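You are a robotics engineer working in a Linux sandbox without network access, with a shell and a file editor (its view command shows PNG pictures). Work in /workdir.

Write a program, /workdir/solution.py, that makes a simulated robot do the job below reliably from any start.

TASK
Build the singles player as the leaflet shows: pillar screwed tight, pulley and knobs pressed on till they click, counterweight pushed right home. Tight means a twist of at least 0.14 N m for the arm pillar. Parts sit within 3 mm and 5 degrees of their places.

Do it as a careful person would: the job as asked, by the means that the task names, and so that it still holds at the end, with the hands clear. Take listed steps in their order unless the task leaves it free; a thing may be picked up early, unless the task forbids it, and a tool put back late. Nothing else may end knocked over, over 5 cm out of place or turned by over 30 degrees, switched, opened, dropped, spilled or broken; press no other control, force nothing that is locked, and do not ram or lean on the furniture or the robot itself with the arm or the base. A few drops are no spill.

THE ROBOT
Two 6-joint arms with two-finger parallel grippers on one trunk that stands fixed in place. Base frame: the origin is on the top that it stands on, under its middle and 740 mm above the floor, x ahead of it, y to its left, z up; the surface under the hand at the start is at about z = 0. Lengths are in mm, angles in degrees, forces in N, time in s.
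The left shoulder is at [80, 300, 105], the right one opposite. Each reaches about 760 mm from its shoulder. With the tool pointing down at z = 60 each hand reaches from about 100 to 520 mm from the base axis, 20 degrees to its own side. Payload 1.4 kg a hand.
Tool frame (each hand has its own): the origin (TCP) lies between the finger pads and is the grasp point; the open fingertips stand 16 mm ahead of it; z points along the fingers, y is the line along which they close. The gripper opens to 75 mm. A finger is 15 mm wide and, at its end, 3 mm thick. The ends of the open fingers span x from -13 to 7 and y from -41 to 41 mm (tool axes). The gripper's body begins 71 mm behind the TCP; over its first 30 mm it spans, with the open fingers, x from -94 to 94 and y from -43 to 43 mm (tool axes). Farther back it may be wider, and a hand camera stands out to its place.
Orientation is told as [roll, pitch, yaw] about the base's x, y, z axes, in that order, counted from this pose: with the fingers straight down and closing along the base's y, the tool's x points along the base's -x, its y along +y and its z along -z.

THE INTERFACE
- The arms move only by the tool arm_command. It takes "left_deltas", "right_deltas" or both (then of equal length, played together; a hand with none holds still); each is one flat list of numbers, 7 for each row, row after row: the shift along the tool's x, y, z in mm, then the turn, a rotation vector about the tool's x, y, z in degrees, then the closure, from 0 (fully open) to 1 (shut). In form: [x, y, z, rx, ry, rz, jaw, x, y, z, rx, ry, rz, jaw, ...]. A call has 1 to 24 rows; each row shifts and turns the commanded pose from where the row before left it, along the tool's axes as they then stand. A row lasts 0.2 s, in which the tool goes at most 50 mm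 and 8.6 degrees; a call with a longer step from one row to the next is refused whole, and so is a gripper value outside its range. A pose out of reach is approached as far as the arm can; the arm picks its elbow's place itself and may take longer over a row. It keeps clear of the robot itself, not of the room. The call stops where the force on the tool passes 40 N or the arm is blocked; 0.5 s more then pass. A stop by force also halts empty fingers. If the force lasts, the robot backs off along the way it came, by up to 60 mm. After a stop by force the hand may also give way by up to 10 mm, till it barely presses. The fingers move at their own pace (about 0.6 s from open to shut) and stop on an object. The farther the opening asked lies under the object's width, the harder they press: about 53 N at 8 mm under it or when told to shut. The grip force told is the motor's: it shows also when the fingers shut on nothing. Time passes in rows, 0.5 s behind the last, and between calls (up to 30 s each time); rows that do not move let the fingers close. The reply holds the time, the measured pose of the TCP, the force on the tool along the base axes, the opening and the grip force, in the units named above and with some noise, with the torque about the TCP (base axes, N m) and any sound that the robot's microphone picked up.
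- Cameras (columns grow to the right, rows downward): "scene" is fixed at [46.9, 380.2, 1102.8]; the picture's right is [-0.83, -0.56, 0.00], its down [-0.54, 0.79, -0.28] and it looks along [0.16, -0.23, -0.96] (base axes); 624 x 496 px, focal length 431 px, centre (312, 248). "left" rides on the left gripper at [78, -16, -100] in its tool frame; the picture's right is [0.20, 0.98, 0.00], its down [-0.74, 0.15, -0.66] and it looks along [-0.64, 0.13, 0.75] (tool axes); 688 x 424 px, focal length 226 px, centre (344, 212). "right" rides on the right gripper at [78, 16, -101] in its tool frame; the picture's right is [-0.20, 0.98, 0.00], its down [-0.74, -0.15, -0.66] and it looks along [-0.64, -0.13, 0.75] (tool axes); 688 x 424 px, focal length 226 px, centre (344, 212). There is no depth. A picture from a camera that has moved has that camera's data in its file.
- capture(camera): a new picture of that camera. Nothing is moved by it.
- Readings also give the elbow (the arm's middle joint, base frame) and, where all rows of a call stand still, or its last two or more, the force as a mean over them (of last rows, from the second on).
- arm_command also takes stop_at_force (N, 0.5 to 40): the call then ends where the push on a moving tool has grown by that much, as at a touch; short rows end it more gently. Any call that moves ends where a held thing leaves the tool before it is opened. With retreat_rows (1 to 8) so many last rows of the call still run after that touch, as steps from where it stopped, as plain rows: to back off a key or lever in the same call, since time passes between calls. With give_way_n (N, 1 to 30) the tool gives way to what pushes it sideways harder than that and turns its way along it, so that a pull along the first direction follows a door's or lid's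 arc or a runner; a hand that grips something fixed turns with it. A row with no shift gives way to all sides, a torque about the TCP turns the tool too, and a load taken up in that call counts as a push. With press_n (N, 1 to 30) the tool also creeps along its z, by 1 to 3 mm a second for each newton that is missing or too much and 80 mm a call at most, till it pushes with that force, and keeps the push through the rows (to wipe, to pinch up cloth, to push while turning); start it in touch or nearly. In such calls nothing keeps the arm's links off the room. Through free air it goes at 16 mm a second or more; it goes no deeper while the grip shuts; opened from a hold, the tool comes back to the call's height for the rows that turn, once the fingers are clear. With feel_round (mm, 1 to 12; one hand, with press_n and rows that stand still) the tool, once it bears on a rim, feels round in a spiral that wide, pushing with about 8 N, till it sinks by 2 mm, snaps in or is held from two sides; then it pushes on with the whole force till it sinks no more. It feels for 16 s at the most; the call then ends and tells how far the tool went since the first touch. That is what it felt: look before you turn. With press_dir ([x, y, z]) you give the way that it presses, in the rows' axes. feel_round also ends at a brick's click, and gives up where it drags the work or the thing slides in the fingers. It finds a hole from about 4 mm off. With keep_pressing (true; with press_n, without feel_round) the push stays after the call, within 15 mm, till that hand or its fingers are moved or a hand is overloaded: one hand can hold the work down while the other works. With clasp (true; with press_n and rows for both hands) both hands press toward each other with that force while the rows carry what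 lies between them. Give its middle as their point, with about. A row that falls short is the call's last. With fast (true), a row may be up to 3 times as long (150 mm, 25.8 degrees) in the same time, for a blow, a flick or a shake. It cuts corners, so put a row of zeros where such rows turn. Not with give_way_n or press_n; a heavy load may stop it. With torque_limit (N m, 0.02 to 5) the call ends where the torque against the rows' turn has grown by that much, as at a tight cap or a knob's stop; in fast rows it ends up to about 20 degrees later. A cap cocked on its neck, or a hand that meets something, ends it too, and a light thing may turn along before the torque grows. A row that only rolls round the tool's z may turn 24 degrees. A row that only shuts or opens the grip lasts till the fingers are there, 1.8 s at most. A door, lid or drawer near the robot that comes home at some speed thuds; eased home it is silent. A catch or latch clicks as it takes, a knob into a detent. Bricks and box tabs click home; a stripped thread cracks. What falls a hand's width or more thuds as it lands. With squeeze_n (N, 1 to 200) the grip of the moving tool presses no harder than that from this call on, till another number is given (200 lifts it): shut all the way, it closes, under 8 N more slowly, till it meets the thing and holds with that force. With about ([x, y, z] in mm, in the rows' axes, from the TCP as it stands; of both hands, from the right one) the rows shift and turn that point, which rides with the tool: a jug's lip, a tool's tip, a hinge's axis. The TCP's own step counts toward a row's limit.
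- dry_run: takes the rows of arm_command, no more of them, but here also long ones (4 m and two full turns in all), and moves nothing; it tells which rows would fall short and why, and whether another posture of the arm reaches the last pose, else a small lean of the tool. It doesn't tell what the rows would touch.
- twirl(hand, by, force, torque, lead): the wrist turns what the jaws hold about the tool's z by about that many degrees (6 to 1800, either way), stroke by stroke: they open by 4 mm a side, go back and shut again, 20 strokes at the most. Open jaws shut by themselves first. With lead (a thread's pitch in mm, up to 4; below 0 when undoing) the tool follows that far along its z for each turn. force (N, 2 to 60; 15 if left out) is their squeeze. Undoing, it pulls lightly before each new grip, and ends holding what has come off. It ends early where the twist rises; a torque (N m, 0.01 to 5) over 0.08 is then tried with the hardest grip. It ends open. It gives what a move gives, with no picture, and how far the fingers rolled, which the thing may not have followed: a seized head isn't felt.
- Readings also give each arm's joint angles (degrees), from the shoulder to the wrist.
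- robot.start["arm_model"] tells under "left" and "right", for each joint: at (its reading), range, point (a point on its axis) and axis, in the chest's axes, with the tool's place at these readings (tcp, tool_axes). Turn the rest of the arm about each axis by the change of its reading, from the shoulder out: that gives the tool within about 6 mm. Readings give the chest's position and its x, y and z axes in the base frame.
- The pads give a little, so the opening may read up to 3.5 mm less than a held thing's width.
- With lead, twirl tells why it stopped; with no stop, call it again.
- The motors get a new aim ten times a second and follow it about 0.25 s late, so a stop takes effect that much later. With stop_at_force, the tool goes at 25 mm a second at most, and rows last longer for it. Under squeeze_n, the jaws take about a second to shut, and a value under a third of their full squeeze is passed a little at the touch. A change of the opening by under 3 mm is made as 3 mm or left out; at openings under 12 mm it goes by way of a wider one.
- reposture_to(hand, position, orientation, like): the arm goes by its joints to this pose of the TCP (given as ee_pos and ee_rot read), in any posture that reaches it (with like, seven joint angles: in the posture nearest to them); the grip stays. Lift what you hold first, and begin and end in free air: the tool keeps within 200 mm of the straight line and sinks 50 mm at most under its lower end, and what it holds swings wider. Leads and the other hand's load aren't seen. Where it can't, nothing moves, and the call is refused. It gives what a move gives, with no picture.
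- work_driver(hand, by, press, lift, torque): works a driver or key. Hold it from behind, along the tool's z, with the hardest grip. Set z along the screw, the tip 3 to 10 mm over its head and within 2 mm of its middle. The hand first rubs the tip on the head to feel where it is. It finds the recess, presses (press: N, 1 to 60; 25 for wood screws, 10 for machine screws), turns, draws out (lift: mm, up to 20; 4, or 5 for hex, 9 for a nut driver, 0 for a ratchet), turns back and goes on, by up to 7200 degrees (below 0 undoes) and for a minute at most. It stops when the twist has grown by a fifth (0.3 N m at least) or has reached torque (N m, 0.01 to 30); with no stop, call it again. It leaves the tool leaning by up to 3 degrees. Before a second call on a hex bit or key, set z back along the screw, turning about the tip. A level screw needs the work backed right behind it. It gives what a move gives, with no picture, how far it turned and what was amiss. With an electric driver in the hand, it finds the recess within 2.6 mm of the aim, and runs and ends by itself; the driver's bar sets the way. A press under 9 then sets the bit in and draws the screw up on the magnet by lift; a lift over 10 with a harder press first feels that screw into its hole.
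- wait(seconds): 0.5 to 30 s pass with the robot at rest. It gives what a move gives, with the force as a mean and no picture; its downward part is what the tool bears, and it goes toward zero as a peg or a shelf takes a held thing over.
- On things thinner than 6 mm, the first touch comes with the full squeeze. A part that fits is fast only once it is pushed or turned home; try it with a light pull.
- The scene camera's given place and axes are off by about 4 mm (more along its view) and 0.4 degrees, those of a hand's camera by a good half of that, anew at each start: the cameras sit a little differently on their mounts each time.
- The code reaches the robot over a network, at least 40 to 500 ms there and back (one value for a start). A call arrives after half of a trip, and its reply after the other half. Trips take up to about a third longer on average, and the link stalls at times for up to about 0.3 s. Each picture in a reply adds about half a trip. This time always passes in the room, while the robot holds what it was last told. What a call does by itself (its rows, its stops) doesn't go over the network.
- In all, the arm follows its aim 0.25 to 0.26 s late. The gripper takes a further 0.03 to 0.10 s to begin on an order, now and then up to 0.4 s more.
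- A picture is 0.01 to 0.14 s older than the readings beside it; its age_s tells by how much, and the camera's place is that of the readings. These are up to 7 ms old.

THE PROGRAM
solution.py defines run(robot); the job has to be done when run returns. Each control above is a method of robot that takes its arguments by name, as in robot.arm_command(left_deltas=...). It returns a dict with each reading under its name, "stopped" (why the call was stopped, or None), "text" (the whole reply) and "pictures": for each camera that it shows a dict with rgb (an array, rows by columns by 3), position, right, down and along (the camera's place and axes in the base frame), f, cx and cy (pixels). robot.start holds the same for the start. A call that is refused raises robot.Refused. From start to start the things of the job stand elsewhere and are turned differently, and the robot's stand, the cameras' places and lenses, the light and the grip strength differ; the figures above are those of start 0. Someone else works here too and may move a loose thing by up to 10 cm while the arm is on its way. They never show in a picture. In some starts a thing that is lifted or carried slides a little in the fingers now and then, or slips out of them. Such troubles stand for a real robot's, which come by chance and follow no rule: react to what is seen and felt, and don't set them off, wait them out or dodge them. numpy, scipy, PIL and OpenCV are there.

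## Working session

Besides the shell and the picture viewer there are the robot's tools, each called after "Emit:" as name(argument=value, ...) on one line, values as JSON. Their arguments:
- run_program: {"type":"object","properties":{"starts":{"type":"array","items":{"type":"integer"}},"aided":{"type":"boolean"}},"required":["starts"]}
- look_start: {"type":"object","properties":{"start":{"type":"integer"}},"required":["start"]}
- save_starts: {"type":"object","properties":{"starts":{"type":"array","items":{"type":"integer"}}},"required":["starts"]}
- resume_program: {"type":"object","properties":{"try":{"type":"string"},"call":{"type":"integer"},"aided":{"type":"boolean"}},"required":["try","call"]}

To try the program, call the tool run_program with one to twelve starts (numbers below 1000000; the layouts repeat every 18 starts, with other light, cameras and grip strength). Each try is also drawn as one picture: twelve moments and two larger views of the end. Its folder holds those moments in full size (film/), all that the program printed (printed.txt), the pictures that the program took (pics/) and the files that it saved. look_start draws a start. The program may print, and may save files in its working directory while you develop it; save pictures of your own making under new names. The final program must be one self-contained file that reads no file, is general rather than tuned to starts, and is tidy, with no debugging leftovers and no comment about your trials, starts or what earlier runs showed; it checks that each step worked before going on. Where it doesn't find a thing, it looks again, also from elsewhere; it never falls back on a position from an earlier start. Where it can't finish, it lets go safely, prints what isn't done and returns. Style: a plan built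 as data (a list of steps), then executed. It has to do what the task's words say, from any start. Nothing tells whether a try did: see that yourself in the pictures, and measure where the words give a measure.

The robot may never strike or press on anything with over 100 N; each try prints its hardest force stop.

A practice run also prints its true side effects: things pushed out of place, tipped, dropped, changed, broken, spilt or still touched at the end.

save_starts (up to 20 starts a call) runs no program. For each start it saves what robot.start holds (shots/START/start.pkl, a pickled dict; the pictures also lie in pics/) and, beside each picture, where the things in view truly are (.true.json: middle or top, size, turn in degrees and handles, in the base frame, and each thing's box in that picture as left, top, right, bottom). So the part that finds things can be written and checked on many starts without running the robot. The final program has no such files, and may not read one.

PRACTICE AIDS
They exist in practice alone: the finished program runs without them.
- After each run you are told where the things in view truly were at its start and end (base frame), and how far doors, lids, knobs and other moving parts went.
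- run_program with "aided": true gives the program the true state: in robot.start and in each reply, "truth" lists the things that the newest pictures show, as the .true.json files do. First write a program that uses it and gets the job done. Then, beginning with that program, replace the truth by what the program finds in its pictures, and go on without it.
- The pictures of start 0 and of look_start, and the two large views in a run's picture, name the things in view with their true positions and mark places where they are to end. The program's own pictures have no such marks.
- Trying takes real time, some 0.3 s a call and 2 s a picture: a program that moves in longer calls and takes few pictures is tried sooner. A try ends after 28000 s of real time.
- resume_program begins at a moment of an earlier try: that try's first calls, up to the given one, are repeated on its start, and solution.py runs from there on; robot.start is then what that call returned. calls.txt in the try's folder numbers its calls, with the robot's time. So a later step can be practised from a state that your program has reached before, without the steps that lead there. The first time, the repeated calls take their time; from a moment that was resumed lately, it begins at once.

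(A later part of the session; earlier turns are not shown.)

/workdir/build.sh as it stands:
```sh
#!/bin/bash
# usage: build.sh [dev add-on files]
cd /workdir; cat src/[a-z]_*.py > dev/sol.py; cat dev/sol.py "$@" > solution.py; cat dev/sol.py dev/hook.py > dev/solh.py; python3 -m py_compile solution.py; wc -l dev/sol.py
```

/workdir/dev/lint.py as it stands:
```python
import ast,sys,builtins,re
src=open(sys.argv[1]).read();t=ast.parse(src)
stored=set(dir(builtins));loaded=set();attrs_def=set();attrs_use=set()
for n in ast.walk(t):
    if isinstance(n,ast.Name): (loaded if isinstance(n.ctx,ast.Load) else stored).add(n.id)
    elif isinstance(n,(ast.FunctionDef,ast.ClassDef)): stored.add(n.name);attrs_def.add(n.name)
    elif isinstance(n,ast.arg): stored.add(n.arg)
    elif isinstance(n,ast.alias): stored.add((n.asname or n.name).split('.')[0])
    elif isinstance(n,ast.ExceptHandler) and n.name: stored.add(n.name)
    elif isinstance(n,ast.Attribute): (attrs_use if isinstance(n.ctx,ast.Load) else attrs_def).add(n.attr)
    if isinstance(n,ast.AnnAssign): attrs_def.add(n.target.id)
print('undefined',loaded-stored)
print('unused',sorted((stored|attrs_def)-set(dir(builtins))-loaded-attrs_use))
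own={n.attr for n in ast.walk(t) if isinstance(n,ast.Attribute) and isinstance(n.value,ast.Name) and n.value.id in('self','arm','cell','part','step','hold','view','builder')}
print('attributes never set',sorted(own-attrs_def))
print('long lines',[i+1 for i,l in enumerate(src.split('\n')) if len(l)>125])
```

```bash
cd /workdir; cat > dev/sum.py <<'EOF'
import sys,re,glob,numpy as np
for f in sorted(glob.glob(f'/workdir/runs/{sys.argv[1]}_start*/log.txt')):
    blocks=open(f).read().split('== checkpoint')[1:];o=[]
    for b in blocks:
        ch=[l for l in b.split('\n') if '] check' in l]
        m=ch and re.search(r'TRUE rel\[(.*?)\] yaw \S+ tilt (\d+)',ch[-1])
        r=np.array(m[1].split(),float) if m else None
        n=b.count('] plan');g=b.count('] grasp');t=b.count('TROUBLE');e=b.count('] enter')
        o.append((f'{np.hypot(*r[:2]):.1f}/{r[2]:.0f}' if m else '?')+f'(p{n}g{g}e{e}'+('T'*t)+')')
    print(f.split('/')[-2][9:],*o)
EOF
python3 dev/sum.py 036; grep -h "stroke.*0.17\|squeezed\|width" runs/036_*/log.txt | grep -v grasp | cut -c1-110 | head -60
```

```text
162 0.1/0(p1g2e1) 0.9/0(p1g1e1) 0.6/0(p1g1e1) 0.2/0(p1g1e1) 0.1/0(p1g1e1) 0.9/-0(p1g1e1) 0.4/0(p1g1e1) 1.1/0(p1g1e1) 0.3/0(p2g1e1T) 1.3/1(p1g1e1) 0.1/0(p1g1e1) 0.4/0(p1g1e1)
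163 0.7/0(p1g1e1) 0.7/0(p1g1e1) 0.6/0(p1g1e1) 0.5/0(p1g1e1) 0.9/0(p1g1e1) 0.7/-0(p1g1e1) 0.9/0(p2g2e1) 0.4/0(p2g2e1) 0.2/0(p1g1e1) 0.4/-0(p1g1e1) 0.1/0(p1g1e1) 0.7/0(p1g1e1)
166 0.6/0(p1g1e1) 0.4/0(p2g1e1) 1.0/0(p1g1e1) 0.6/0(p1g1e1) 1.1/0(p1g1e1) 0.4/-0(p1g1e1) 0.8/0(p2g2e1) 0.4/0(p1g1e1) 1.3/0(p1g1e1) 2.0/1(p1g1e1) 1.1/0(p1g1e1) 0.8/0(p1g1e1)
168 0.8/0(p1g1e1) 0.4/0(p1g1e1) 0.3/0(p1g1e1) 0.6/0(p1g1e1) 1.2/0(p1g1e1) 0.4/-0(p1g2e1) 0.3/0(p2g2e1) 0.6/0(p1g1e1) 1.1/0(p1g1e1) 0.6/-0(p1g1e1) 0.5/0(p1g1e4) 0.2/0(p1g1e1)
170 1.1/0(p1g1e1) 0.4/0(p1g1e1) 0.2/0(p1g1e1) 0.3/0(p1g1e1) 1.1/0(p1g1e1) 0.6/-0(p1g1e1) 0.5/0(p1g1e1) 0.6/0(p1g1e1) 1.3/0(p1g1e1) 1.4/-0(p1g1e1) 1.1/0(p1g1e1) 0.6/0(p1g1e1)
172 0.4/0(p1g1e1) 0.6/0(p1g1e1) 0.3/0(p1g1e1) 0.4/0(p1g1e1) 1.1/0(p1g1e1) 0.4/-0(p3g1e1T) 0.8/0(p2g2e1) 0.4/0(p1g2e1) 0.8/0(p1g1e1) 0.6/-0(p2g2e1) 0.6/0(p1g1e1) 0.1/0(p1g1e1)
173 1.4/0(p1g1e1) 1.4/0(p1g1e1) 1.3/0(p1g1e1) 0.5/0(p1g1e1) 1.6/0(p1g1e1) 0.6/-0(p1g1e1) 0.6/0(p2g2e1) 0.7/0(p1g1e1) 0.4/0(p1g1e1) 1.2/-1(p1g1e1) 0.2/0(p1g1e1) 0.9/0(p1g1e1)
174 0.1/1(p1g1e1) 0.1/1(p1g1e1) 0.4/0(p1g1e1) 0.2/0(p1g1e1) 1.1/1(p1g1e1) 0.1/-0(p1g2e1) 0.4/0(p2g2e1) 0.4/0(p1g1e1) 0.3/0(p1g1e1) 0.7/0(p1g1e1) 0.1/0(p1g1e1) 0.4/0(p1g1e1)
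175 1.4/0(p1g1e1) 0.5/0(p1g1e1) 1.3/0(p1g1e1) 2.0/0(p1g1e1) 2.1/0(p1g1e1) 0.6/-0(p1g1e1) 1.1/0(p2g2e2) 0.7/0(p2g2e1) 1.4/0(p1g1e1) 1.4/0(p1g1e1) 0.9/0(p1g1e1) 0.9/0(p1g1e1)
176 0.4/0(p2g2e2T) 0.4/0(p1g1e1) 1.0/0(p1g1e1) 0.9/0(p1g1e1) 0.4/0(p1g1e1) 0.4/-0(p1g1e1) 1.6/0(p1g1e1) 1.0/0(p2g2e1) 1.1/0(p1g1e1) 0.3/-1(p1g1e1) 0.2/0(p1g1e1) 1.2/0(p1g1e1)
177 1.1/0(p1g1e1) 0.9/0(p1g1e1) 1.6/0(p1g1e1) 1.6/0(p1g1e1) 0.9/0(p1g1e1) 1.1/-0(p1g1e1) 1.3/0(p2g2e1) 1.4/0(p2g2e1) 0.9/0(p1g1e1) 0.3/0(p1g1e1) 0.1/0(p1g1e1) 0.7/0(p1g1e1)
219 0.4/0(p3g3e4T) 1.1/0(p1g1e1) 0.8/0(p2g2e1) 0.4/0(p1g1e1) 1.1/0(p1g1e1) 1.1/-0(p1g1e1) 0.9/0(p2g2e1) 0.7/0(p1g1e1) 1.4/0(p2g2e1T) 0.3/-0(p2g2e2) 0.9/0(p1g1e1) 0.3/0(p2g2e1)
[485 t801] stroke 25 200 0.17 -> 0.0 True  TRUE rel[-0.3 -0.3  0. ] yaw -48.0 tilt 0 plinth [340.0, 160.0] -90
    width 44.7
[635 t1033] squeezed True
[467 t747] stroke 25 200 0.17 -> 2.5 True  TRUE rel[ 0.2 -0.9  0. ] yaw 126.0 tilt 0 plinth [360.0, 252.0] 10.
    width 44.5
[613 t928] squeezed True
[546 t837] stroke 25 200 0.17 -> 0.0 True  TRUE rel[-0.6  0.6  0. ] yaw -59.0 tilt 0 plinth [369.0, 141.0] -84
    width 44.6
[683 t1019] squeezed True
[647 t968] stroke 25 200 0.17 -> 0.0 True  TRUE rel[-0.2  0.2  0. ] yaw -167.0 tilt 0 plinth [358.0, 32.0] 2.0
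    width 44.6
[773 t1156] squeezed True
[429 t674] stroke 25 200 0.17 -> 2.5 True  TRUE rel[0.1 0.5 0. ] yaw 152.0 tilt 0 plinth [308.0, -224.0] 84.0
    width 44.6
[543 t810] squeezed True
[499 t806] stroke 25 200 0.17 -> 0.0 True  TRUE rel[-0.5 -0.6  0. ] yaw -16.0 tilt 0 plinth [306.0, 195.0] -16
    width 44.5
[672 t1043] squeezed True
[567 t888] stroke 25 200 0.17 -> 5.0 True  TRUE rel[-0.6 -0.2  0. ] yaw -121.0 tilt 0 plinth [344.0, -262.0] 1
    width 44.6
[679 t1052] squeezed True
[475 t719] stroke 25 200 0.17 -> 0.0 True  TRUE rel[-0.3 -0.3  0. ] yaw -157.0 tilt 0 plinth [340.0, 160.0] -9
    width 44.6
[609 t900] squeezed True
[480 t771] stroke 25 200 0.17 -> 0.0 True  TRUE rel[-0.7  0.8  0. ] yaw 41.0 tilt 0 plinth [358.0, 252.0] -11.
    width 44.5
[629 t945] squeezed True
[508 t818] stroke 25 200 0.17 -> 2.5 True  TRUE rel[ 0.4 -1.5  0. ] yaw -151.0 tilt 0 plinth [373.0, 258.0] -1
    width 44.5
[640 t997] squeezed True
[462 t895] stroke 25 200 0.17 -> 0.0 True  TRUE rel[-1.3 -0.3  0. ] yaw 81.0 tilt 0 plinth [370.0, 135.0] 0.0
    width 44.5
[629 t1158] squeezed True
[736 t1120] stroke 25 200 0.17 -> 0.0 True  TRUE rel[-0.8 -0.4  0. ] yaw -17.0 tilt 0 plinth [277.0, 135.0] 16
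    width 44.6
[940 t1434] squeezed True
```

```bash
cd /workdir; sed -n '/checkpoint.*built 0/,/checkpoint.*built 1$/p' runs/036_start219/log.txt | grep -v "creep\|seat sup\|push" | cut -c1-220 | head -24; echo; sed -n '/checkpoint.*built 8/,/checkpoint.*built 9$/p' runs/036_start219/log.txt | grep -v "creep\|seat sup\|push" | cut -c1-240 | head -14; echo;  sed -n '/checkpoint.*built 0/,/checkpoint.*built 1$/p' runs/036_start176/log.txt | grep -v "creep\|seat sup\|push" | cut -c1-220 | head -14
```

```text
== checkpoint 107: built 0
[131 t249] plan brass bearing left to [220. 570.   0.] cost [1.9 0.4] q [-34. -23. 146.  58.  90.  18.] [-76.  12. 120.  47.  77.  86.]
[134 t259] study bearing merit [0.9  0.85] change [-0.7  0.5 -0.5  0.9  3.5  0. ] at [141. 357.   9.] 20  TRUE [141.0, 356.0, 10.0] yaw -169.0 tilt 22
   [138] arm_command : left hand out of reach, approached as far as the arm can: row 1 (row 1: the arm would meet the robot's body; short by 3.0 mm and 1.0 degrees)
[139 t265] TROUBLE brass bearing the left arm was stopped
[149 t268] plan brass bearing left to [220. 570.   0.] cost [0.8 0.9] q [-19. -15. 144.  60.  97. -35.] [-83.  17. 121.  46.  62.  77.]
   [152] arm_command : left hand out of reach, approached as far as the arm can: row 9 (row 9: the arm would meet the robot's body; short by 4.0 mm and 1.0 degrees)
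[156 t284] study bearing merit [0.92 0.87] change [-0.6  0.   0.7 -5.2 -1.5  0. ] at [140. 358.  10.] 22  TRUE [141.0, 356.0, 10.0] yaw -169.0 tilt 22
[162 t292] grasp left lean 11 width -2.1 miss [ 0.1  2.8  0.  -1.2  0.1 -0.2]
[164 t293]   held sup 0.88 210 slid [4.3 0.2 1.5 0.  0.  0. ] 
[168 t305]   held sup 0.87 212 slid [4.7 0.2 0.6 0.  0.  0. ] 
[175 t314] study bearing merit [0.9  0.85] change [-1.8  1.6  0.   0.   0.   0. ] at [224. 569.   5.] 0  TRUE [223.0, 570.0, 5.0] yaw 22.0 tilt 0
[175 t314] plan brass bearing left final cost [0. 0.] q [-58.   8. 120.  36.  92.  -1.] [ 36.   5. 113.  47.  89. -10.]
[178 t320] study bearing merit [0.88 0.82] change [ 0.9 -3.2  0.   0.   0.   0. ] at [223. 572.   5.] 0  TRUE [223.0, 570.0, 5.0] yaw 22.0 tilt 0
[182 t326] grasp left lean 15 width -2.1 miss [-0.3 -0.8  0.7 -0.1  0.3  0.1]
[184 t328]   held sup 0.8 212 slid [ 0.8  0.1 -0.8  0.   0.   0. ] 
[188 t336]   held sup 0.79 213 slid [ 1.2  0.2 -1.1  0.   0.   0. ]  TRUE rel[ 2.8  1.1 59. ] yaw -80.0 tilt 1
[191 t339]   held sup 0.77 213 slid [ 1.3  0.2 -1.4  0.   0.   0. ]  TRUE rel[-4.5  1.5 51. ] yaw -80.0 tilt 1
   [199] arm_command press_n=8 feel_round=9 : the left tool went since the first touch: [6.8, -2.7, -11.6] | stopped in row 3 (left hand): it sank and bears again, or is held from two sides; the commanded pose is now the
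[205 t366] enter 2.7 of 46.5
[208 t371]   held sup 0.86 215 slid [-1.9 -0.2 -3.9 -0.4 20.4  0.2]  TRUE rel[-16.5   9.   57. ] yaw -81.0 tilt 20
[214 t379]   held sup 0.87 215 slid [-1.9 -0.3 -4.1 -0.4 20.4  0.2]  TRUE rel[-2.5  1.9 50. ] yaw -79.0 tilt 1
   [222] arm_command press_n=8 feel_round=9 : the left tool went since the first touch: [8.4, 2.1, -46.1] | stopped in row 3 (left hand): it sank and bears again, or is held from two sides; the commanded pose is now the 
[225 t402] enter 3.2 of 46.5

== checkpoint 774: built 8
[774 t1172] plan tone arm left final cost [0.1 0.2] q [ 54.  41.  70.  47. 101.  24.] [ 57. -14. 122.  63.  69. -73.]
[781 t1189] study arm merit [0.85 0.79] change [ 0.4 -0.6  0.   0.   0.  -0.1] at [365. -85.  19.] 0  TRUE [308.0, -90.0, 19.0] yaw -90.0 tilt 0
[785 t1195] grasp left lean 22 width -1.4 miss [-0.4  0.7  0.8  0.3 -0.2  0.1]
   [786] arm_command : stopped in row 5 (left hand): the held thing left the tool; the commanded pose is now the measured one | STOPPED stopped in row 5 (left hand): the held thing left the tool; the commanded pose is now the 
[786 t1197] TROUBLE tone arm the tone arm did not come up
[803 t1233] find tone arm 4 0.88 [368. -86.  19.] 0  TRUE [311.0, -83.0, 19.0] yaw -98.0 tilt 0
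[806 t1239] plan tone arm left final cost [0.5 0.3] q [ 58.  48.  59.  64. 120.  70.] [ 59. -29. 134.  45.  81. -20.]
[810 t1247] study arm merit [0.83 0.8 ] change [-0.4  0.2  0.   0.   0.   0.2] at [368. -85.  19.] 0  TRUE [311.0, -83.0, 19.0] yaw -98.0 tilt 0
[814 t1253] grasp left lean 30 width -1.1 miss [-0.5 -0.1  0.6 -0.4  0.2  0. ]
[816 t1255]   held sup 0.82 295 slid [-0.5  0.2  0.3  0.  -0.1 -0.1] 
[819 t1262]   held sup 0.8 294 slid [-0.8  0.3  0.6  0.  -0.1 -0.1]  TRUE rel[-1.1 -1.4 38. ] yaw 166.0 tilt 0
[822 t1266]   held sup 0.75 294 slid [-0.9  0.2  0.8  0.  -0.1 -0.1]  TRUE rel[-2.3 -0.6 29. ] yaw 167.0 tilt 1
[835 t1282] enter 0.3 of 24

== checkpoint 107: built 0
[107 t222] plan brass bearing left final cost [0.3 0.2] q [-54. -25. 149.  41.  66. -49.] [ 5. 24. 89. 63. 87.  1.]
[116 t267] study bearing merit [0.88 0.84] change [ 2.5 -1.7 -0.4 -0.3 -2.4  0. ] at [193. 428.  10.] 22  TRUE [192.0, 426.0, 10.0] yaw -20.0 tilt 24
   [122] arm_command : left hand out of reach, approached as far as the arm can: row 1 (row 1: the arm would meet the robot's body; short by 11.0 mm and 2.0 degrees)
[123 t274] TROUBLE brass bearing the left arm was stopped
[125 t276] plan brass bearing left final cost [0.6 0.1] q [-59. -27. 151.  48.  84.  93.] [ 5. 17. 99. 52. 88.  1.]
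[134 t286] study bearing merit [0.77 0.84] change [-0.5 -0.1  0.4  0.3 -0.8  0. ] at [192. 428.  10.] 23  TRUE [192.0, 426.0, 10.0] yaw -20.0 tilt 24
[139 t292] grasp left lean 13 width -1.3 miss [-0.2  0.6  0.7  0.4 -0.2  0.2]
[141 t294]   held sup 0.88 220 slid [-0.1  0.2 -1.1  0.   0.   0. ] 
[145 t302]   held sup 0.75 221 slid [ 0.1  0.3 -1.2  0.   0.   0. ]  TRUE rel[ 1.2 -1.  56. ] yaw -173.0 tilt 1
[149 t304]   held sup 0.74 221 slid [ 0.3  0.3 -1.6  0.   0.   0. ]  TRUE rel[ 0.4  0.2 50. ] yaw -173.0 tilt 1
   [159] arm_command press_n=8 feel_round=9 : the left tool went since the first touch: [3.4, -0.7, -3.1]
[162 t333] enter 45.7 of 46.5
[165 t335]   held sup 0.79 209 slid [-4.2 -0.4 -2.1 -1.4 23.3  0.7]  TRUE rel[-6.3  2.5 52. ] yaw 177.0 tilt 23
```

```bash
cd /workdir && ./build.sh && python3 dev/lint.py dev/sol.py; wc -l solution.py; diff solution.py dev/sol.py | head; diff -r src dev/src_036 && echo same; grep -n -i -E "truth|debug|trial|start [0-9]|open\(|savez|imwrite|pickle" solution.py | head -20
```

```text
2283 dev/sol.py
undefined set()
unused ['_']
attributes never set ['LEVELS', 'PITCH']
long lines []
2283 solution.py
same
```

```bash
cd /workdir && cat src/a_geom.py src/b_kit.py
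```

```text
"""Builds the singles player from its kit, with two soft arms that work by sight and feel.

The arms first calibrate themselves on the plinth and the mat and find the parts by fitting
models to their pictures. Then they work through PLAN, one part after the other.
Lengths are in mm and angles in degrees; a pose is a 4 x 4 matrix.
"""
import copy
import itertools
import re
from collections import namedtuple
from contextlib import suppress
from dataclasses import dataclass, replace
from functools import cache
from operator import attrgetter

import cv2
import numpy as np
from scipy.optimize import least_squares, linprog
from scipy.spatial import ConvexHull
from scipy.spatial.transform import Rotation


class Trouble(Exception):
    """A move did not work out as it was meant to."""


class Adrift(Trouble):
    """The plinth has been moved."""


class Astray(Trouble):
    """A part is not where, or not as, it was thought to be."""


# ---------------------------------------------------------------- poses and solids

EYE = np.eye(4)
UP = np.array([0., 0., 1.])


def shift(x=0., y=0., z=0.):
    T = EYE.copy()
    T[:3, 3] = x, y, z
    return T


def turn(i, j, angle):
    T = EYE.copy()
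    T[i, i] = T[j, j] = np.cos(np.radians(angle))
    T[j, i] = np.sin(np.radians(angle))
    T[i, j] = -T[j, i]
    return T


def rx(angle):
    return turn(1, 2, angle)


def ry(angle):
    return turn(2, 0, angle)


def rz(angle):
    return turn(0, 1, angle)


def twist(v):
    """The pose that a shift and a rotation vector make."""
    T = shift(*v[:3])
    T[:3, :3] = cv2.Rodrigues(np.radians(np.asarray(v[3:], float)))[0]
    return T


def untwist(T):
    w = np.array([T[2, 1] - T[1, 2], T[0, 2] - T[2, 0], T[1, 0] - T[0, 1]]) / 2
    sine = norm(w)
    angle = np.degrees(np.arctan2(sine, (np.trace(T) - 2) / 2))
    return np.r_[T[:3, 3], w * angle / max(sine, 1e-12)]


def inv(T):
    out = EYE.copy()
    out[:3, :3] = T[:3, :3].T
    out[:3, 3] = -T[:3, 3] @ T[:3, :3]
    return out


def move(T, points):
    return np.asarray(points) @ T[:3, :3].T + T[:3, 3]


def unmove(T, points):
    return (points - T[:3, 3]) @ T[:3, :3]


def norm(v):
    return np.sqrt(np.einsum('...i,...i', v, v))


def unit(v):
    return v / np.maximum(norm(v), 1e-12)[..., None]


def heading(v):
    return np.degrees(np.arctan2(v[1], v[0]))


def levelled(X, z):
    """The pose X set upright at height z."""
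    return shift(X[0, 3], X[1, 3], z) @ rz(heading(X[:, 0]))


def untilted(X):
    """The turn of X, with its steepest axis set plumb."""
    steepest = X[:3, np.argmax(abs(X[2, :3]))]
    axis = np.cross(steepest * np.sign(steepest[2]), UP)
    return twist(np.r_[0, 0, 0, unit(axis) * np.degrees(np.arcsin(norm(axis)))]) @ shift(*-X[:3, 3]) @ X


def dotted(lines, step):
    """Points along straight lines, and the lines' direction at each."""
    points, ways = [np.zeros((0, 3))], [np.zeros((0, 3))]
    for a, b in lines:
        a, b = np.asarray(a, float), np.asarray(b, float)
        n = max(1, int(norm(b - a) / step))
        points.append(a + (np.arange(n)[:, None] + .5) / n * (b - a))
        ways.append(np.tile(unit(b - a), (n, 1)))
    return np.vstack(points), np.vstack(ways)


def loop(corners):
    return list(zip(corners, corners[1:] + corners[:1]))


def circle(radius, z, n):
    a = np.arange(n) * 2 * np.pi / n
    return np.c_[radius * np.cos(a), radius * np.sin(a), z + 0 * a]


class Solid:
    """A convex body, or a ring if it has a bore along its own z; `at` places it, and `lines` show on it."""

    def __init__(self, corners, at=EYE, bore=0., colour=None, lines=(), step=1.2):
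        corners = np.asarray(corners, float)
        hull = ConvexHull(corners)
        self.at, self.bore, self.colour = at, bore, colour
        self.corners = corners[hull.vertices]
        self.planes = hull.equations[np.unique(hull.equations.round(3), axis=0, return_index=True)[1]]
        self.middle = (corners.min(0) + corners.max(0)) / 2
        self.centre, self.radius = move(at, self.middle), norm(corners - self.middle).max()
        creases = [corners[np.delete(face, k)] for i, face in enumerate(hull.simplices)
                   for k, j in enumerate(hull.neighbors[i])
                   if i < j and hull.equations[i, :3] @ hull.equations[j, :3] < .999]
        self.dots = np.vstack([self.corners, dotted(creases, max(3.5, self.radius / 12))[0]])
        self.rims = dotted(lines, step)

    def moved(self, T):
        other = copy.copy(self)
        other.at, other.centre = T @ self.at, move(T, self.centre)
        return other

    def grown(self, by):
        other = copy.copy(self)
        other.planes, other.radius = self.planes - (0, 0, 0, by), self.radius + by
        return other

    def gap(self, points):
        """How far each point lies outside, at least."""
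        p = unmove(self.at, points)
        gaps = (p @ self.planes[:, :3].T + self.planes[:, 3]).max(-1)
        return np.maximum(gaps, self.bore - norm(p[..., :2])) if self.bore else gaps

    def hides(self, eye, points, grow=0.):
        """Which points this body screens from the eye."""
        eye = unmove(self.at, eye)
        rays = unmove(self.at, points) - eye
        far = norm(rays)
        rays /= far[:, None]
        to = self.middle - eye
        near = np.flatnonzero(to @ to - (rays @ to) ** 2 < (self.radius + grow) ** 2)
        hidden = np.zeros(len(points), bool)
        if len(near):
            rays = rays[near]
            slope = rays @ self.planes[:, :3].T
            meet = (grow - .05 - self.planes[:, :3] @ eye - self.planes[:, 3]) / (slope + 1e-12)
            enter = np.where(slope < 0, meet, 0).max(1)
            leave = np.minimum(np.where(slope >= 0, meet, 1e9).min(1), far[near] - .3)
            widest = np.maximum(*(norm((eye + rays * t[:, None])[:, :2]) for t in (enter, leave)))
            hidden[near] = (enter < leave) & (widest >= self.bore - grow)
        return hidden

    def limbs(self, eye):
        """The lines of the outline that depend on where it is seen from."""
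        return []

    def edges(self, eye):
        points, ways = dotted(self.limbs(unmove(self.at, eye)), 1.2)
        return (move(self.at, np.vstack([self.rims[0], points])),
                np.vstack([self.rims[1], ways]) @ self.at[:3, :3].T)


class Lathe(Solid):
    """A turned body, given by (radius, z) pairs; marks are further circles that show."""

    def __init__(self, profile, marks=(), **more):
        widest = max(r for r, _ in profile)
        sides = 12 if widest < 5 else 24 if widest < 50 else 48
        super().__init__(np.vstack([circle(r, z, sides) for r, z in profile]), **more)
        self.profile = profile
        rims = np.vstack([circle(r, z, int(14 + 24 * np.sqrt(max(r - 2, 0)))) for r, z in [*profile, *marks]])
        self.rims = rims, unit(np.cross(UP, rims))
        if self.bore:
            self.dots = np.vstack([self.dots, *(circle(self.bore, z, 48) for _, z in profile)])

    def limbs(self, eye):
        lines = []
        for (r0, z0), (r1, z1) in zip(self.profile, self.profile[1:]):
            cosine = (r0 + (r1 - r0) * (eye[2] - z0) / (z1 - z0)) / max(norm(eye[:2]), 1e-6)
            if abs(cosine) < 1 and z1 - z0 > 2.5:
                for side in (1, -1):
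                    T = rz(heading(eye) + side * np.degrees(np.arccos(cosine)))
                    lines.append(move(T, [(r0, 0, z0), (r1, 0, z1)]))
        return lines


class Box(Solid):
    """A box whose upright edges may be rounded; marks are further lines that show."""

    def __init__(self, low, high, rounded=0., marks=(), **more):
        (x0, y0, z0), (x1, y1, z1) = low, high
        self.rounded, self.span = rounded, (z0, z1)
        self.posts = np.array([(x1, y1), (x0, y1), (x0, y0), (x1, y0)]) - rounded * np.array(
            [(1, 1), (-1, 1), (-1, -1), (1, -1)])
        ring = [post + rounded * np.array([np.cos(a), np.sin(a)]) for i, post in enumerate(self.posts)
                for a in (i + np.linspace(0, 1, 4 if rounded else 1)) * np.pi / 2]
        lines = [line for z in self.span for line in loop([(*p, z) for p in ring])]
        uprights = [] if rounded else [((*p, z0), (*p, z1)) for p in ring]
        super().__init__([(*p, z) for p in ring for z in self.span], lines=[*lines, *uprights, *marks], **more)

    def limbs(self, eye):
        lines = []
        for (i, post), side in itertools.product(enumerate(self.posts if self.rounded else []), (1, -1)):
            away = eye[:2] - post
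            a = np.radians(heading(away)) + side * np.arccos(min(1, self.rounded / norm(away)))
            if (a - i * np.pi / 2) % (2 * np.pi) < np.pi / 2:
                lines.append([(*(post + self.rounded * np.array([np.cos(a), np.sin(a)])), z) for z in self.span])
        return lines


def placed(solids, T):
    return [solid.moved(T) for solid in solids]


def dots_of(solids):
    return np.vstack([move(solid.at, solid.dots) for solid in solids])


class Obstacles:
    """Solids that stand on the table, gathered for quick questions about the room between them."""

    def __init__(self, solids):
        self.solids = solids
        self.centres = np.array([s.centre for s in solids])
        self.radii = np.array([s.radius for s in solids])
        self.dots = [move(s.at, s.dots) for s in solids]

    def room(self, movers, enough, hopeless=0.):
        """The least gap to the moving solids; it counts no further than `enough`."""
        least = enough
        for mover in movers:
            dots = move(mover.at, mover.dots)
            for i in np.flatnonzero(mover.gap(self.centres) - self.radii < least):
                if self.solids[i].gap(mover.centre) - mover.radius < least:
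                    least = min(least, self.solids[i].gap(dots).min(), mover.gap(self.dots[i]).min())
                    if least < hopeless:
                        return least
        return least


# ---------------------------------------------------------------- the kit and the leaflet's steps

MAT_TOP, CRADLE_BED, PLINTH_TOP = 8., 11., 46.
TABLE_END = 600.    # how far the table reaches to either side of the mat's middle
SPINDLE, IDLER_POST, MOTOR = shift(-38.1, 5.1), shift(-68.8, 36), shift(-87.2, 54.4)
STUD, SOCKET = shift(100.3, 58.3), shift(100.4, -32)
VOLUME_SHAFT, SPEED_SHAFT = shift(45, -84.1), shift(-112.2, -86.3)


def rod(radius, z0, z1, **more):
    return Lathe([(radius, z0), (radius, z1)], **more)


def ring(radius, bore, height, **more):
    return rod(radius, 0, height, bore=bore, marks=[(bore, 0), (bore, height)], **more)


def frame(x, y, z):
    return loop([(x, y, z), (-x, y, z), (-x, -y, z), (x, -y, z)])


def fork(x, y, top, gap, floor):
    """A black bar with a slot across its top."""
    outline = [(x, 0), (x, top), (gap, top), (gap, floor), (-gap, floor), (-gap, top), (-x, top), (-x, 0)]
    front, back = ([(a, side, z) for a, z in outline] for side in (y, -y))
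    blocks = ((-x, x), (0, floor), [*loop(front), *loop(back), *zip(front, back)]), *(
        ((side * gap, side * x), (floor, top), []) for side in (1, -1))
    return [Solid(list(itertools.product(xs, (-y, y), zs)), lines=lines, colour='black') for xs, zs, lines in blocks]


PLINTH = [Box((-135, -107.9, -30.4), (135, 107.9, 0), 7.5, step=3, colour='brown'),
          rod(3.5, 0, 46.5, at=SPINDLE), rod(3, 0, 18.3, at=IDLER_POST),
          rod(2.5, 0, 12.5, at=MOTOR), rod(7.6, 0, 1, at=MOTOR),
          rod(4.1, 0, 12.8, at=STUD), rod(16, 0, 1.1, at=STUD),
          rod(3, 0, 9.9, at=VOLUME_SHAFT), rod(3, 0, 10, at=SPEED_SHAFT),
          Box((-12.2, -10.25, 0), (12.2, 10.25, 11.7), 2, frame(8.4, 6.3, 11.7), at=SOCKET)]
MAT = [Box((-155, -410, -8), (155, 410, 0), 20, step=6, colour='blue')]
CRADLE = [Box((-14, -15, 0), (14, 15, 6), at=shift(y=-275))]
LEAFLET = [Solid([(x, y, z) for x, z in ((0, 0), (135, 265), (193, 0)) for y in (-210, 210)], colour='white')]
TABLE = Box((-70, -900, -40), (900, 900, 0), step=100)
MAST = [rod(49, 0, 45), rod(38, 45, 115), Solid(np.vstack([circle(24, 100, 8), circle(30, 650, 8) - (190, 0, 0)]))]
FOOT_PLATES = [Box((6, y - 114, 0), (103, y + 114, 12), step=100) for y in (300, -300)]


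@dataclass(eq=False)
class Part:
    """A loose part. Its own frame has z along its bore or post, and its foot at z = 0."""
    name: str
    solids: list            # the fingers take the first of them
    band: tuple             # the stretch of z where they may take it
    folds: int = 0          # how many ways round it fits; 0 for any
    sides: tuple = ()       # if it is not round: the turns about z from which it can be taken
    two_faced: bool = False  # the same either way up
    blind: bool = False     # little but the mouth of its bore tells its foot from its top
    spare: float = 1.7      # how far the fingertips stay above its underside
    swinging: int = 0       # how many of its last solids shift with the play that it has when it is built in

    @property
    def flip(self):
        """Turns it end for end."""
        return shift(z=2 * self.solids[0].middle[2]) @ rx(180)

    def width(self, side):
        return np.ptp(move(rz(-side), self.solids[0].corners)[:, 1])

    def lowest(self, X):
        return min(move(X @ solid.at, solid.corners)[:, 2].min() for solid in self.solids)

    def middle(self, X):
        return move(X, self.solids[0].middle)

    def yaws(self, attitude, step):
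        """The turns about the upright, so far apart, that make a difference to the part in that attitude."""
        if abs(attitude[2, 2]) < .5:
            return range(0, 180 if self.two_faced else 360, step)
        return range(0, 360 // self.folds if self.folds else 1, step)

    def attitudes(self):
        """The ways in which it may come to rest, upright first."""
        ways = [EYE, ry(90)] + [ry(180)] * (not self.two_faced) + [ry(-90), rx(90)] * bool(self.folds)
        extents = [np.ptp(dots_of(placed(self.solids, way)), axis=0) for way in ways]
        return [way for way, size in zip(ways, extents) if way is EYE or size[2] < 2 * size.min()]


ALONG_TUBE = shift(0, 0, 12) @ rx(-90)
PIVOT_TO_WEIGHT, WEIGHT_LENGTH = 27., 18.3      # the first from the pivot's front to the seated weight's
BEARING = Part('brass bearing', [Lathe([(13.45, 0), (13.9, .45), (13.9, 9.55), (13.45, 10)], [(3.9, 0), (3.9, 10)],
                                       colour='yellow')], (0, 10), two_faced=True)
HUB = Part('platter hub', [rod(26, 0, 10, marks=[(4, 0)], colour='black'),
                           Lathe([(15.1, 10), (15.1, 18.5), (13.6, 20)], [(3.7, 20)], colour='black')], (0, 10))
PULLEY = Part('motor pulley', [Lathe([(8, 0), (8, 14.85), (7.25, 16)], [(3.3, 0)], colour='yellow')], (0, 16),
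              blind=True)
IDLER = Part('idler wheel', [rod(17, 0, 17.2, marks=[(3.8, 0), (3.8, 17.2)], colour='orange')], (0, 17),
             two_faced=True)
PLATTER = Part('spoked platter', [ring(24.9, 15.7, 10, colour='grey'), ring(86, 64.6, 10, colour='grey'),
                                  *(Box((24, -7.5, 1), (64.6, 7.5, 9), step=2.5, at=rz(a), colour='grey')
                                    for a in (45, 135, 225, 315))],
               (0, 10), folds=4, sides=(0, 90, 180, 270), two_faced=True, swinging=4)
ADAPTER = Part('singles adapter', [Lathe([(18.5, 0), (18.5, 9.9), (15.1, 14.4)], [(3.7, 14.4), (3.7, 0)],
                                         colour='yellow')], (0, 10))
PILLAR = Part('arm pillar', [Lathe([(13.2, 0), (13.2, 29), (12.2, 30)], [(4.5, 0)], colour='grey'),
                             Lathe([(3, 30), (3, 52.7), (1.8, 54)], colour='grey')], (6, 30))
REST = Part('arm rest', fork(7.8, 5.7, 48, 5.6, 39.2), (18, 39), folds=2, sides=(0, 90, 180, 270))
TONE_ARM = Part('tone arm', [rod(11.9, 0, 22, marks=[(4, 22)], colour='black'),
                             rod(4.55, -124.8, -8, at=ALONG_TUBE, colour='grey'),
                             rod(7, 10, 15.6, at=ALONG_TUBE, colour='black'),
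                             rod(4.3, 15.6, 41.1, at=ALONG_TUBE, colour='grey'),
                             Box((-8.9, -156.3, 13), (8.9, -124.8, 16.6), colour='black'),
                             Box((-6.4, -154.2, 0), (6.4, -133.5, 13), colour='red'),
                             Box((8.9, -146.4, 14.6), (21.1, -141.7, 15.8), colour='black')],
                (0, 22), folds=1, sides=(90, 270, 65, 115, 245, 295), swinging=6)
WEIGHT = Part('counterweight', [rod(11.6, 0, WEIGHT_LENGTH, marks=[(5.3, 0), (5.3, WEIGHT_LENGTH)], colour='black')],
              (0, 18), two_faced=True, spare=6.7, swinging=1)
VOLUME_KNOB = Part('volume knob', [Lathe([(14.25, 0), (14.25, 16.8), (13.05, 18)], [(4, 0)], colour='cream')],
                   (2.5, 18), blind=True)
SPEED_KNOB = Part('speed knob', [Lathe([(10.25, 0), (10.25, 16.8), (9, 18)], [(4, 0)], colour='red')],
                  (2.5, 18), blind=True)


@dataclass(eq=False)
class Step:
    part: Part
    how: str            # 'slip' on, 'press' on, 'click' on, 'screw' on, or 'squeeze' on from behind
    seat: np.ndarray    # where it ends, in the plinth's frame
    travel: float       # how far it slides along its own z from the first touch to its seat
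    stiff: float = 0.   # the last stretch of that way, which takes more than a light push

    @property
    def force(self):
        """The most that it may take to push the part to its seat."""
        return 30 if self.how in ('press', 'click') else 12


PLAN = [
    Step(BEARING, 'press', SPINDLE, 46.5, 39),
    Step(HUB, 'slip', SPINDLE @ shift(z=10), 36.5),
    Step(PULLEY, 'click', MOTOR @ shift(z=2), 10.5, 3.5),
    Step(IDLER, 'slip', IDLER_POST, 18.3),
    Step(PLATTER, 'slip', SPINDLE @ shift(z=20), 10),
    Step(ADAPTER, 'slip', SPINDLE @ shift(z=30), 16.5),
    Step(PILLAR, 'screw', STUD @ shift(z=2), 10.8, 4.2),
    Step(REST, 'slip', SOCKET, 11.7),
    Step(TONE_ARM, 'slip', STUD @ shift(z=32), 24),
    Step(WEIGHT, 'squeeze', STUD @ shift(z=32) @ ALONG_TUBE @ shift(z=15.6), 25.7, 19),
    Step(VOLUME_KNOB, 'click', VOLUME_SHAFT @ shift(z=1), 9, 2.5),
    Step(SPEED_KNOB, 'click', SPEED_SHAFT @ shift(z=1), 9, 2.5),
]
PARTS = [step.part for step in PLAN]
```

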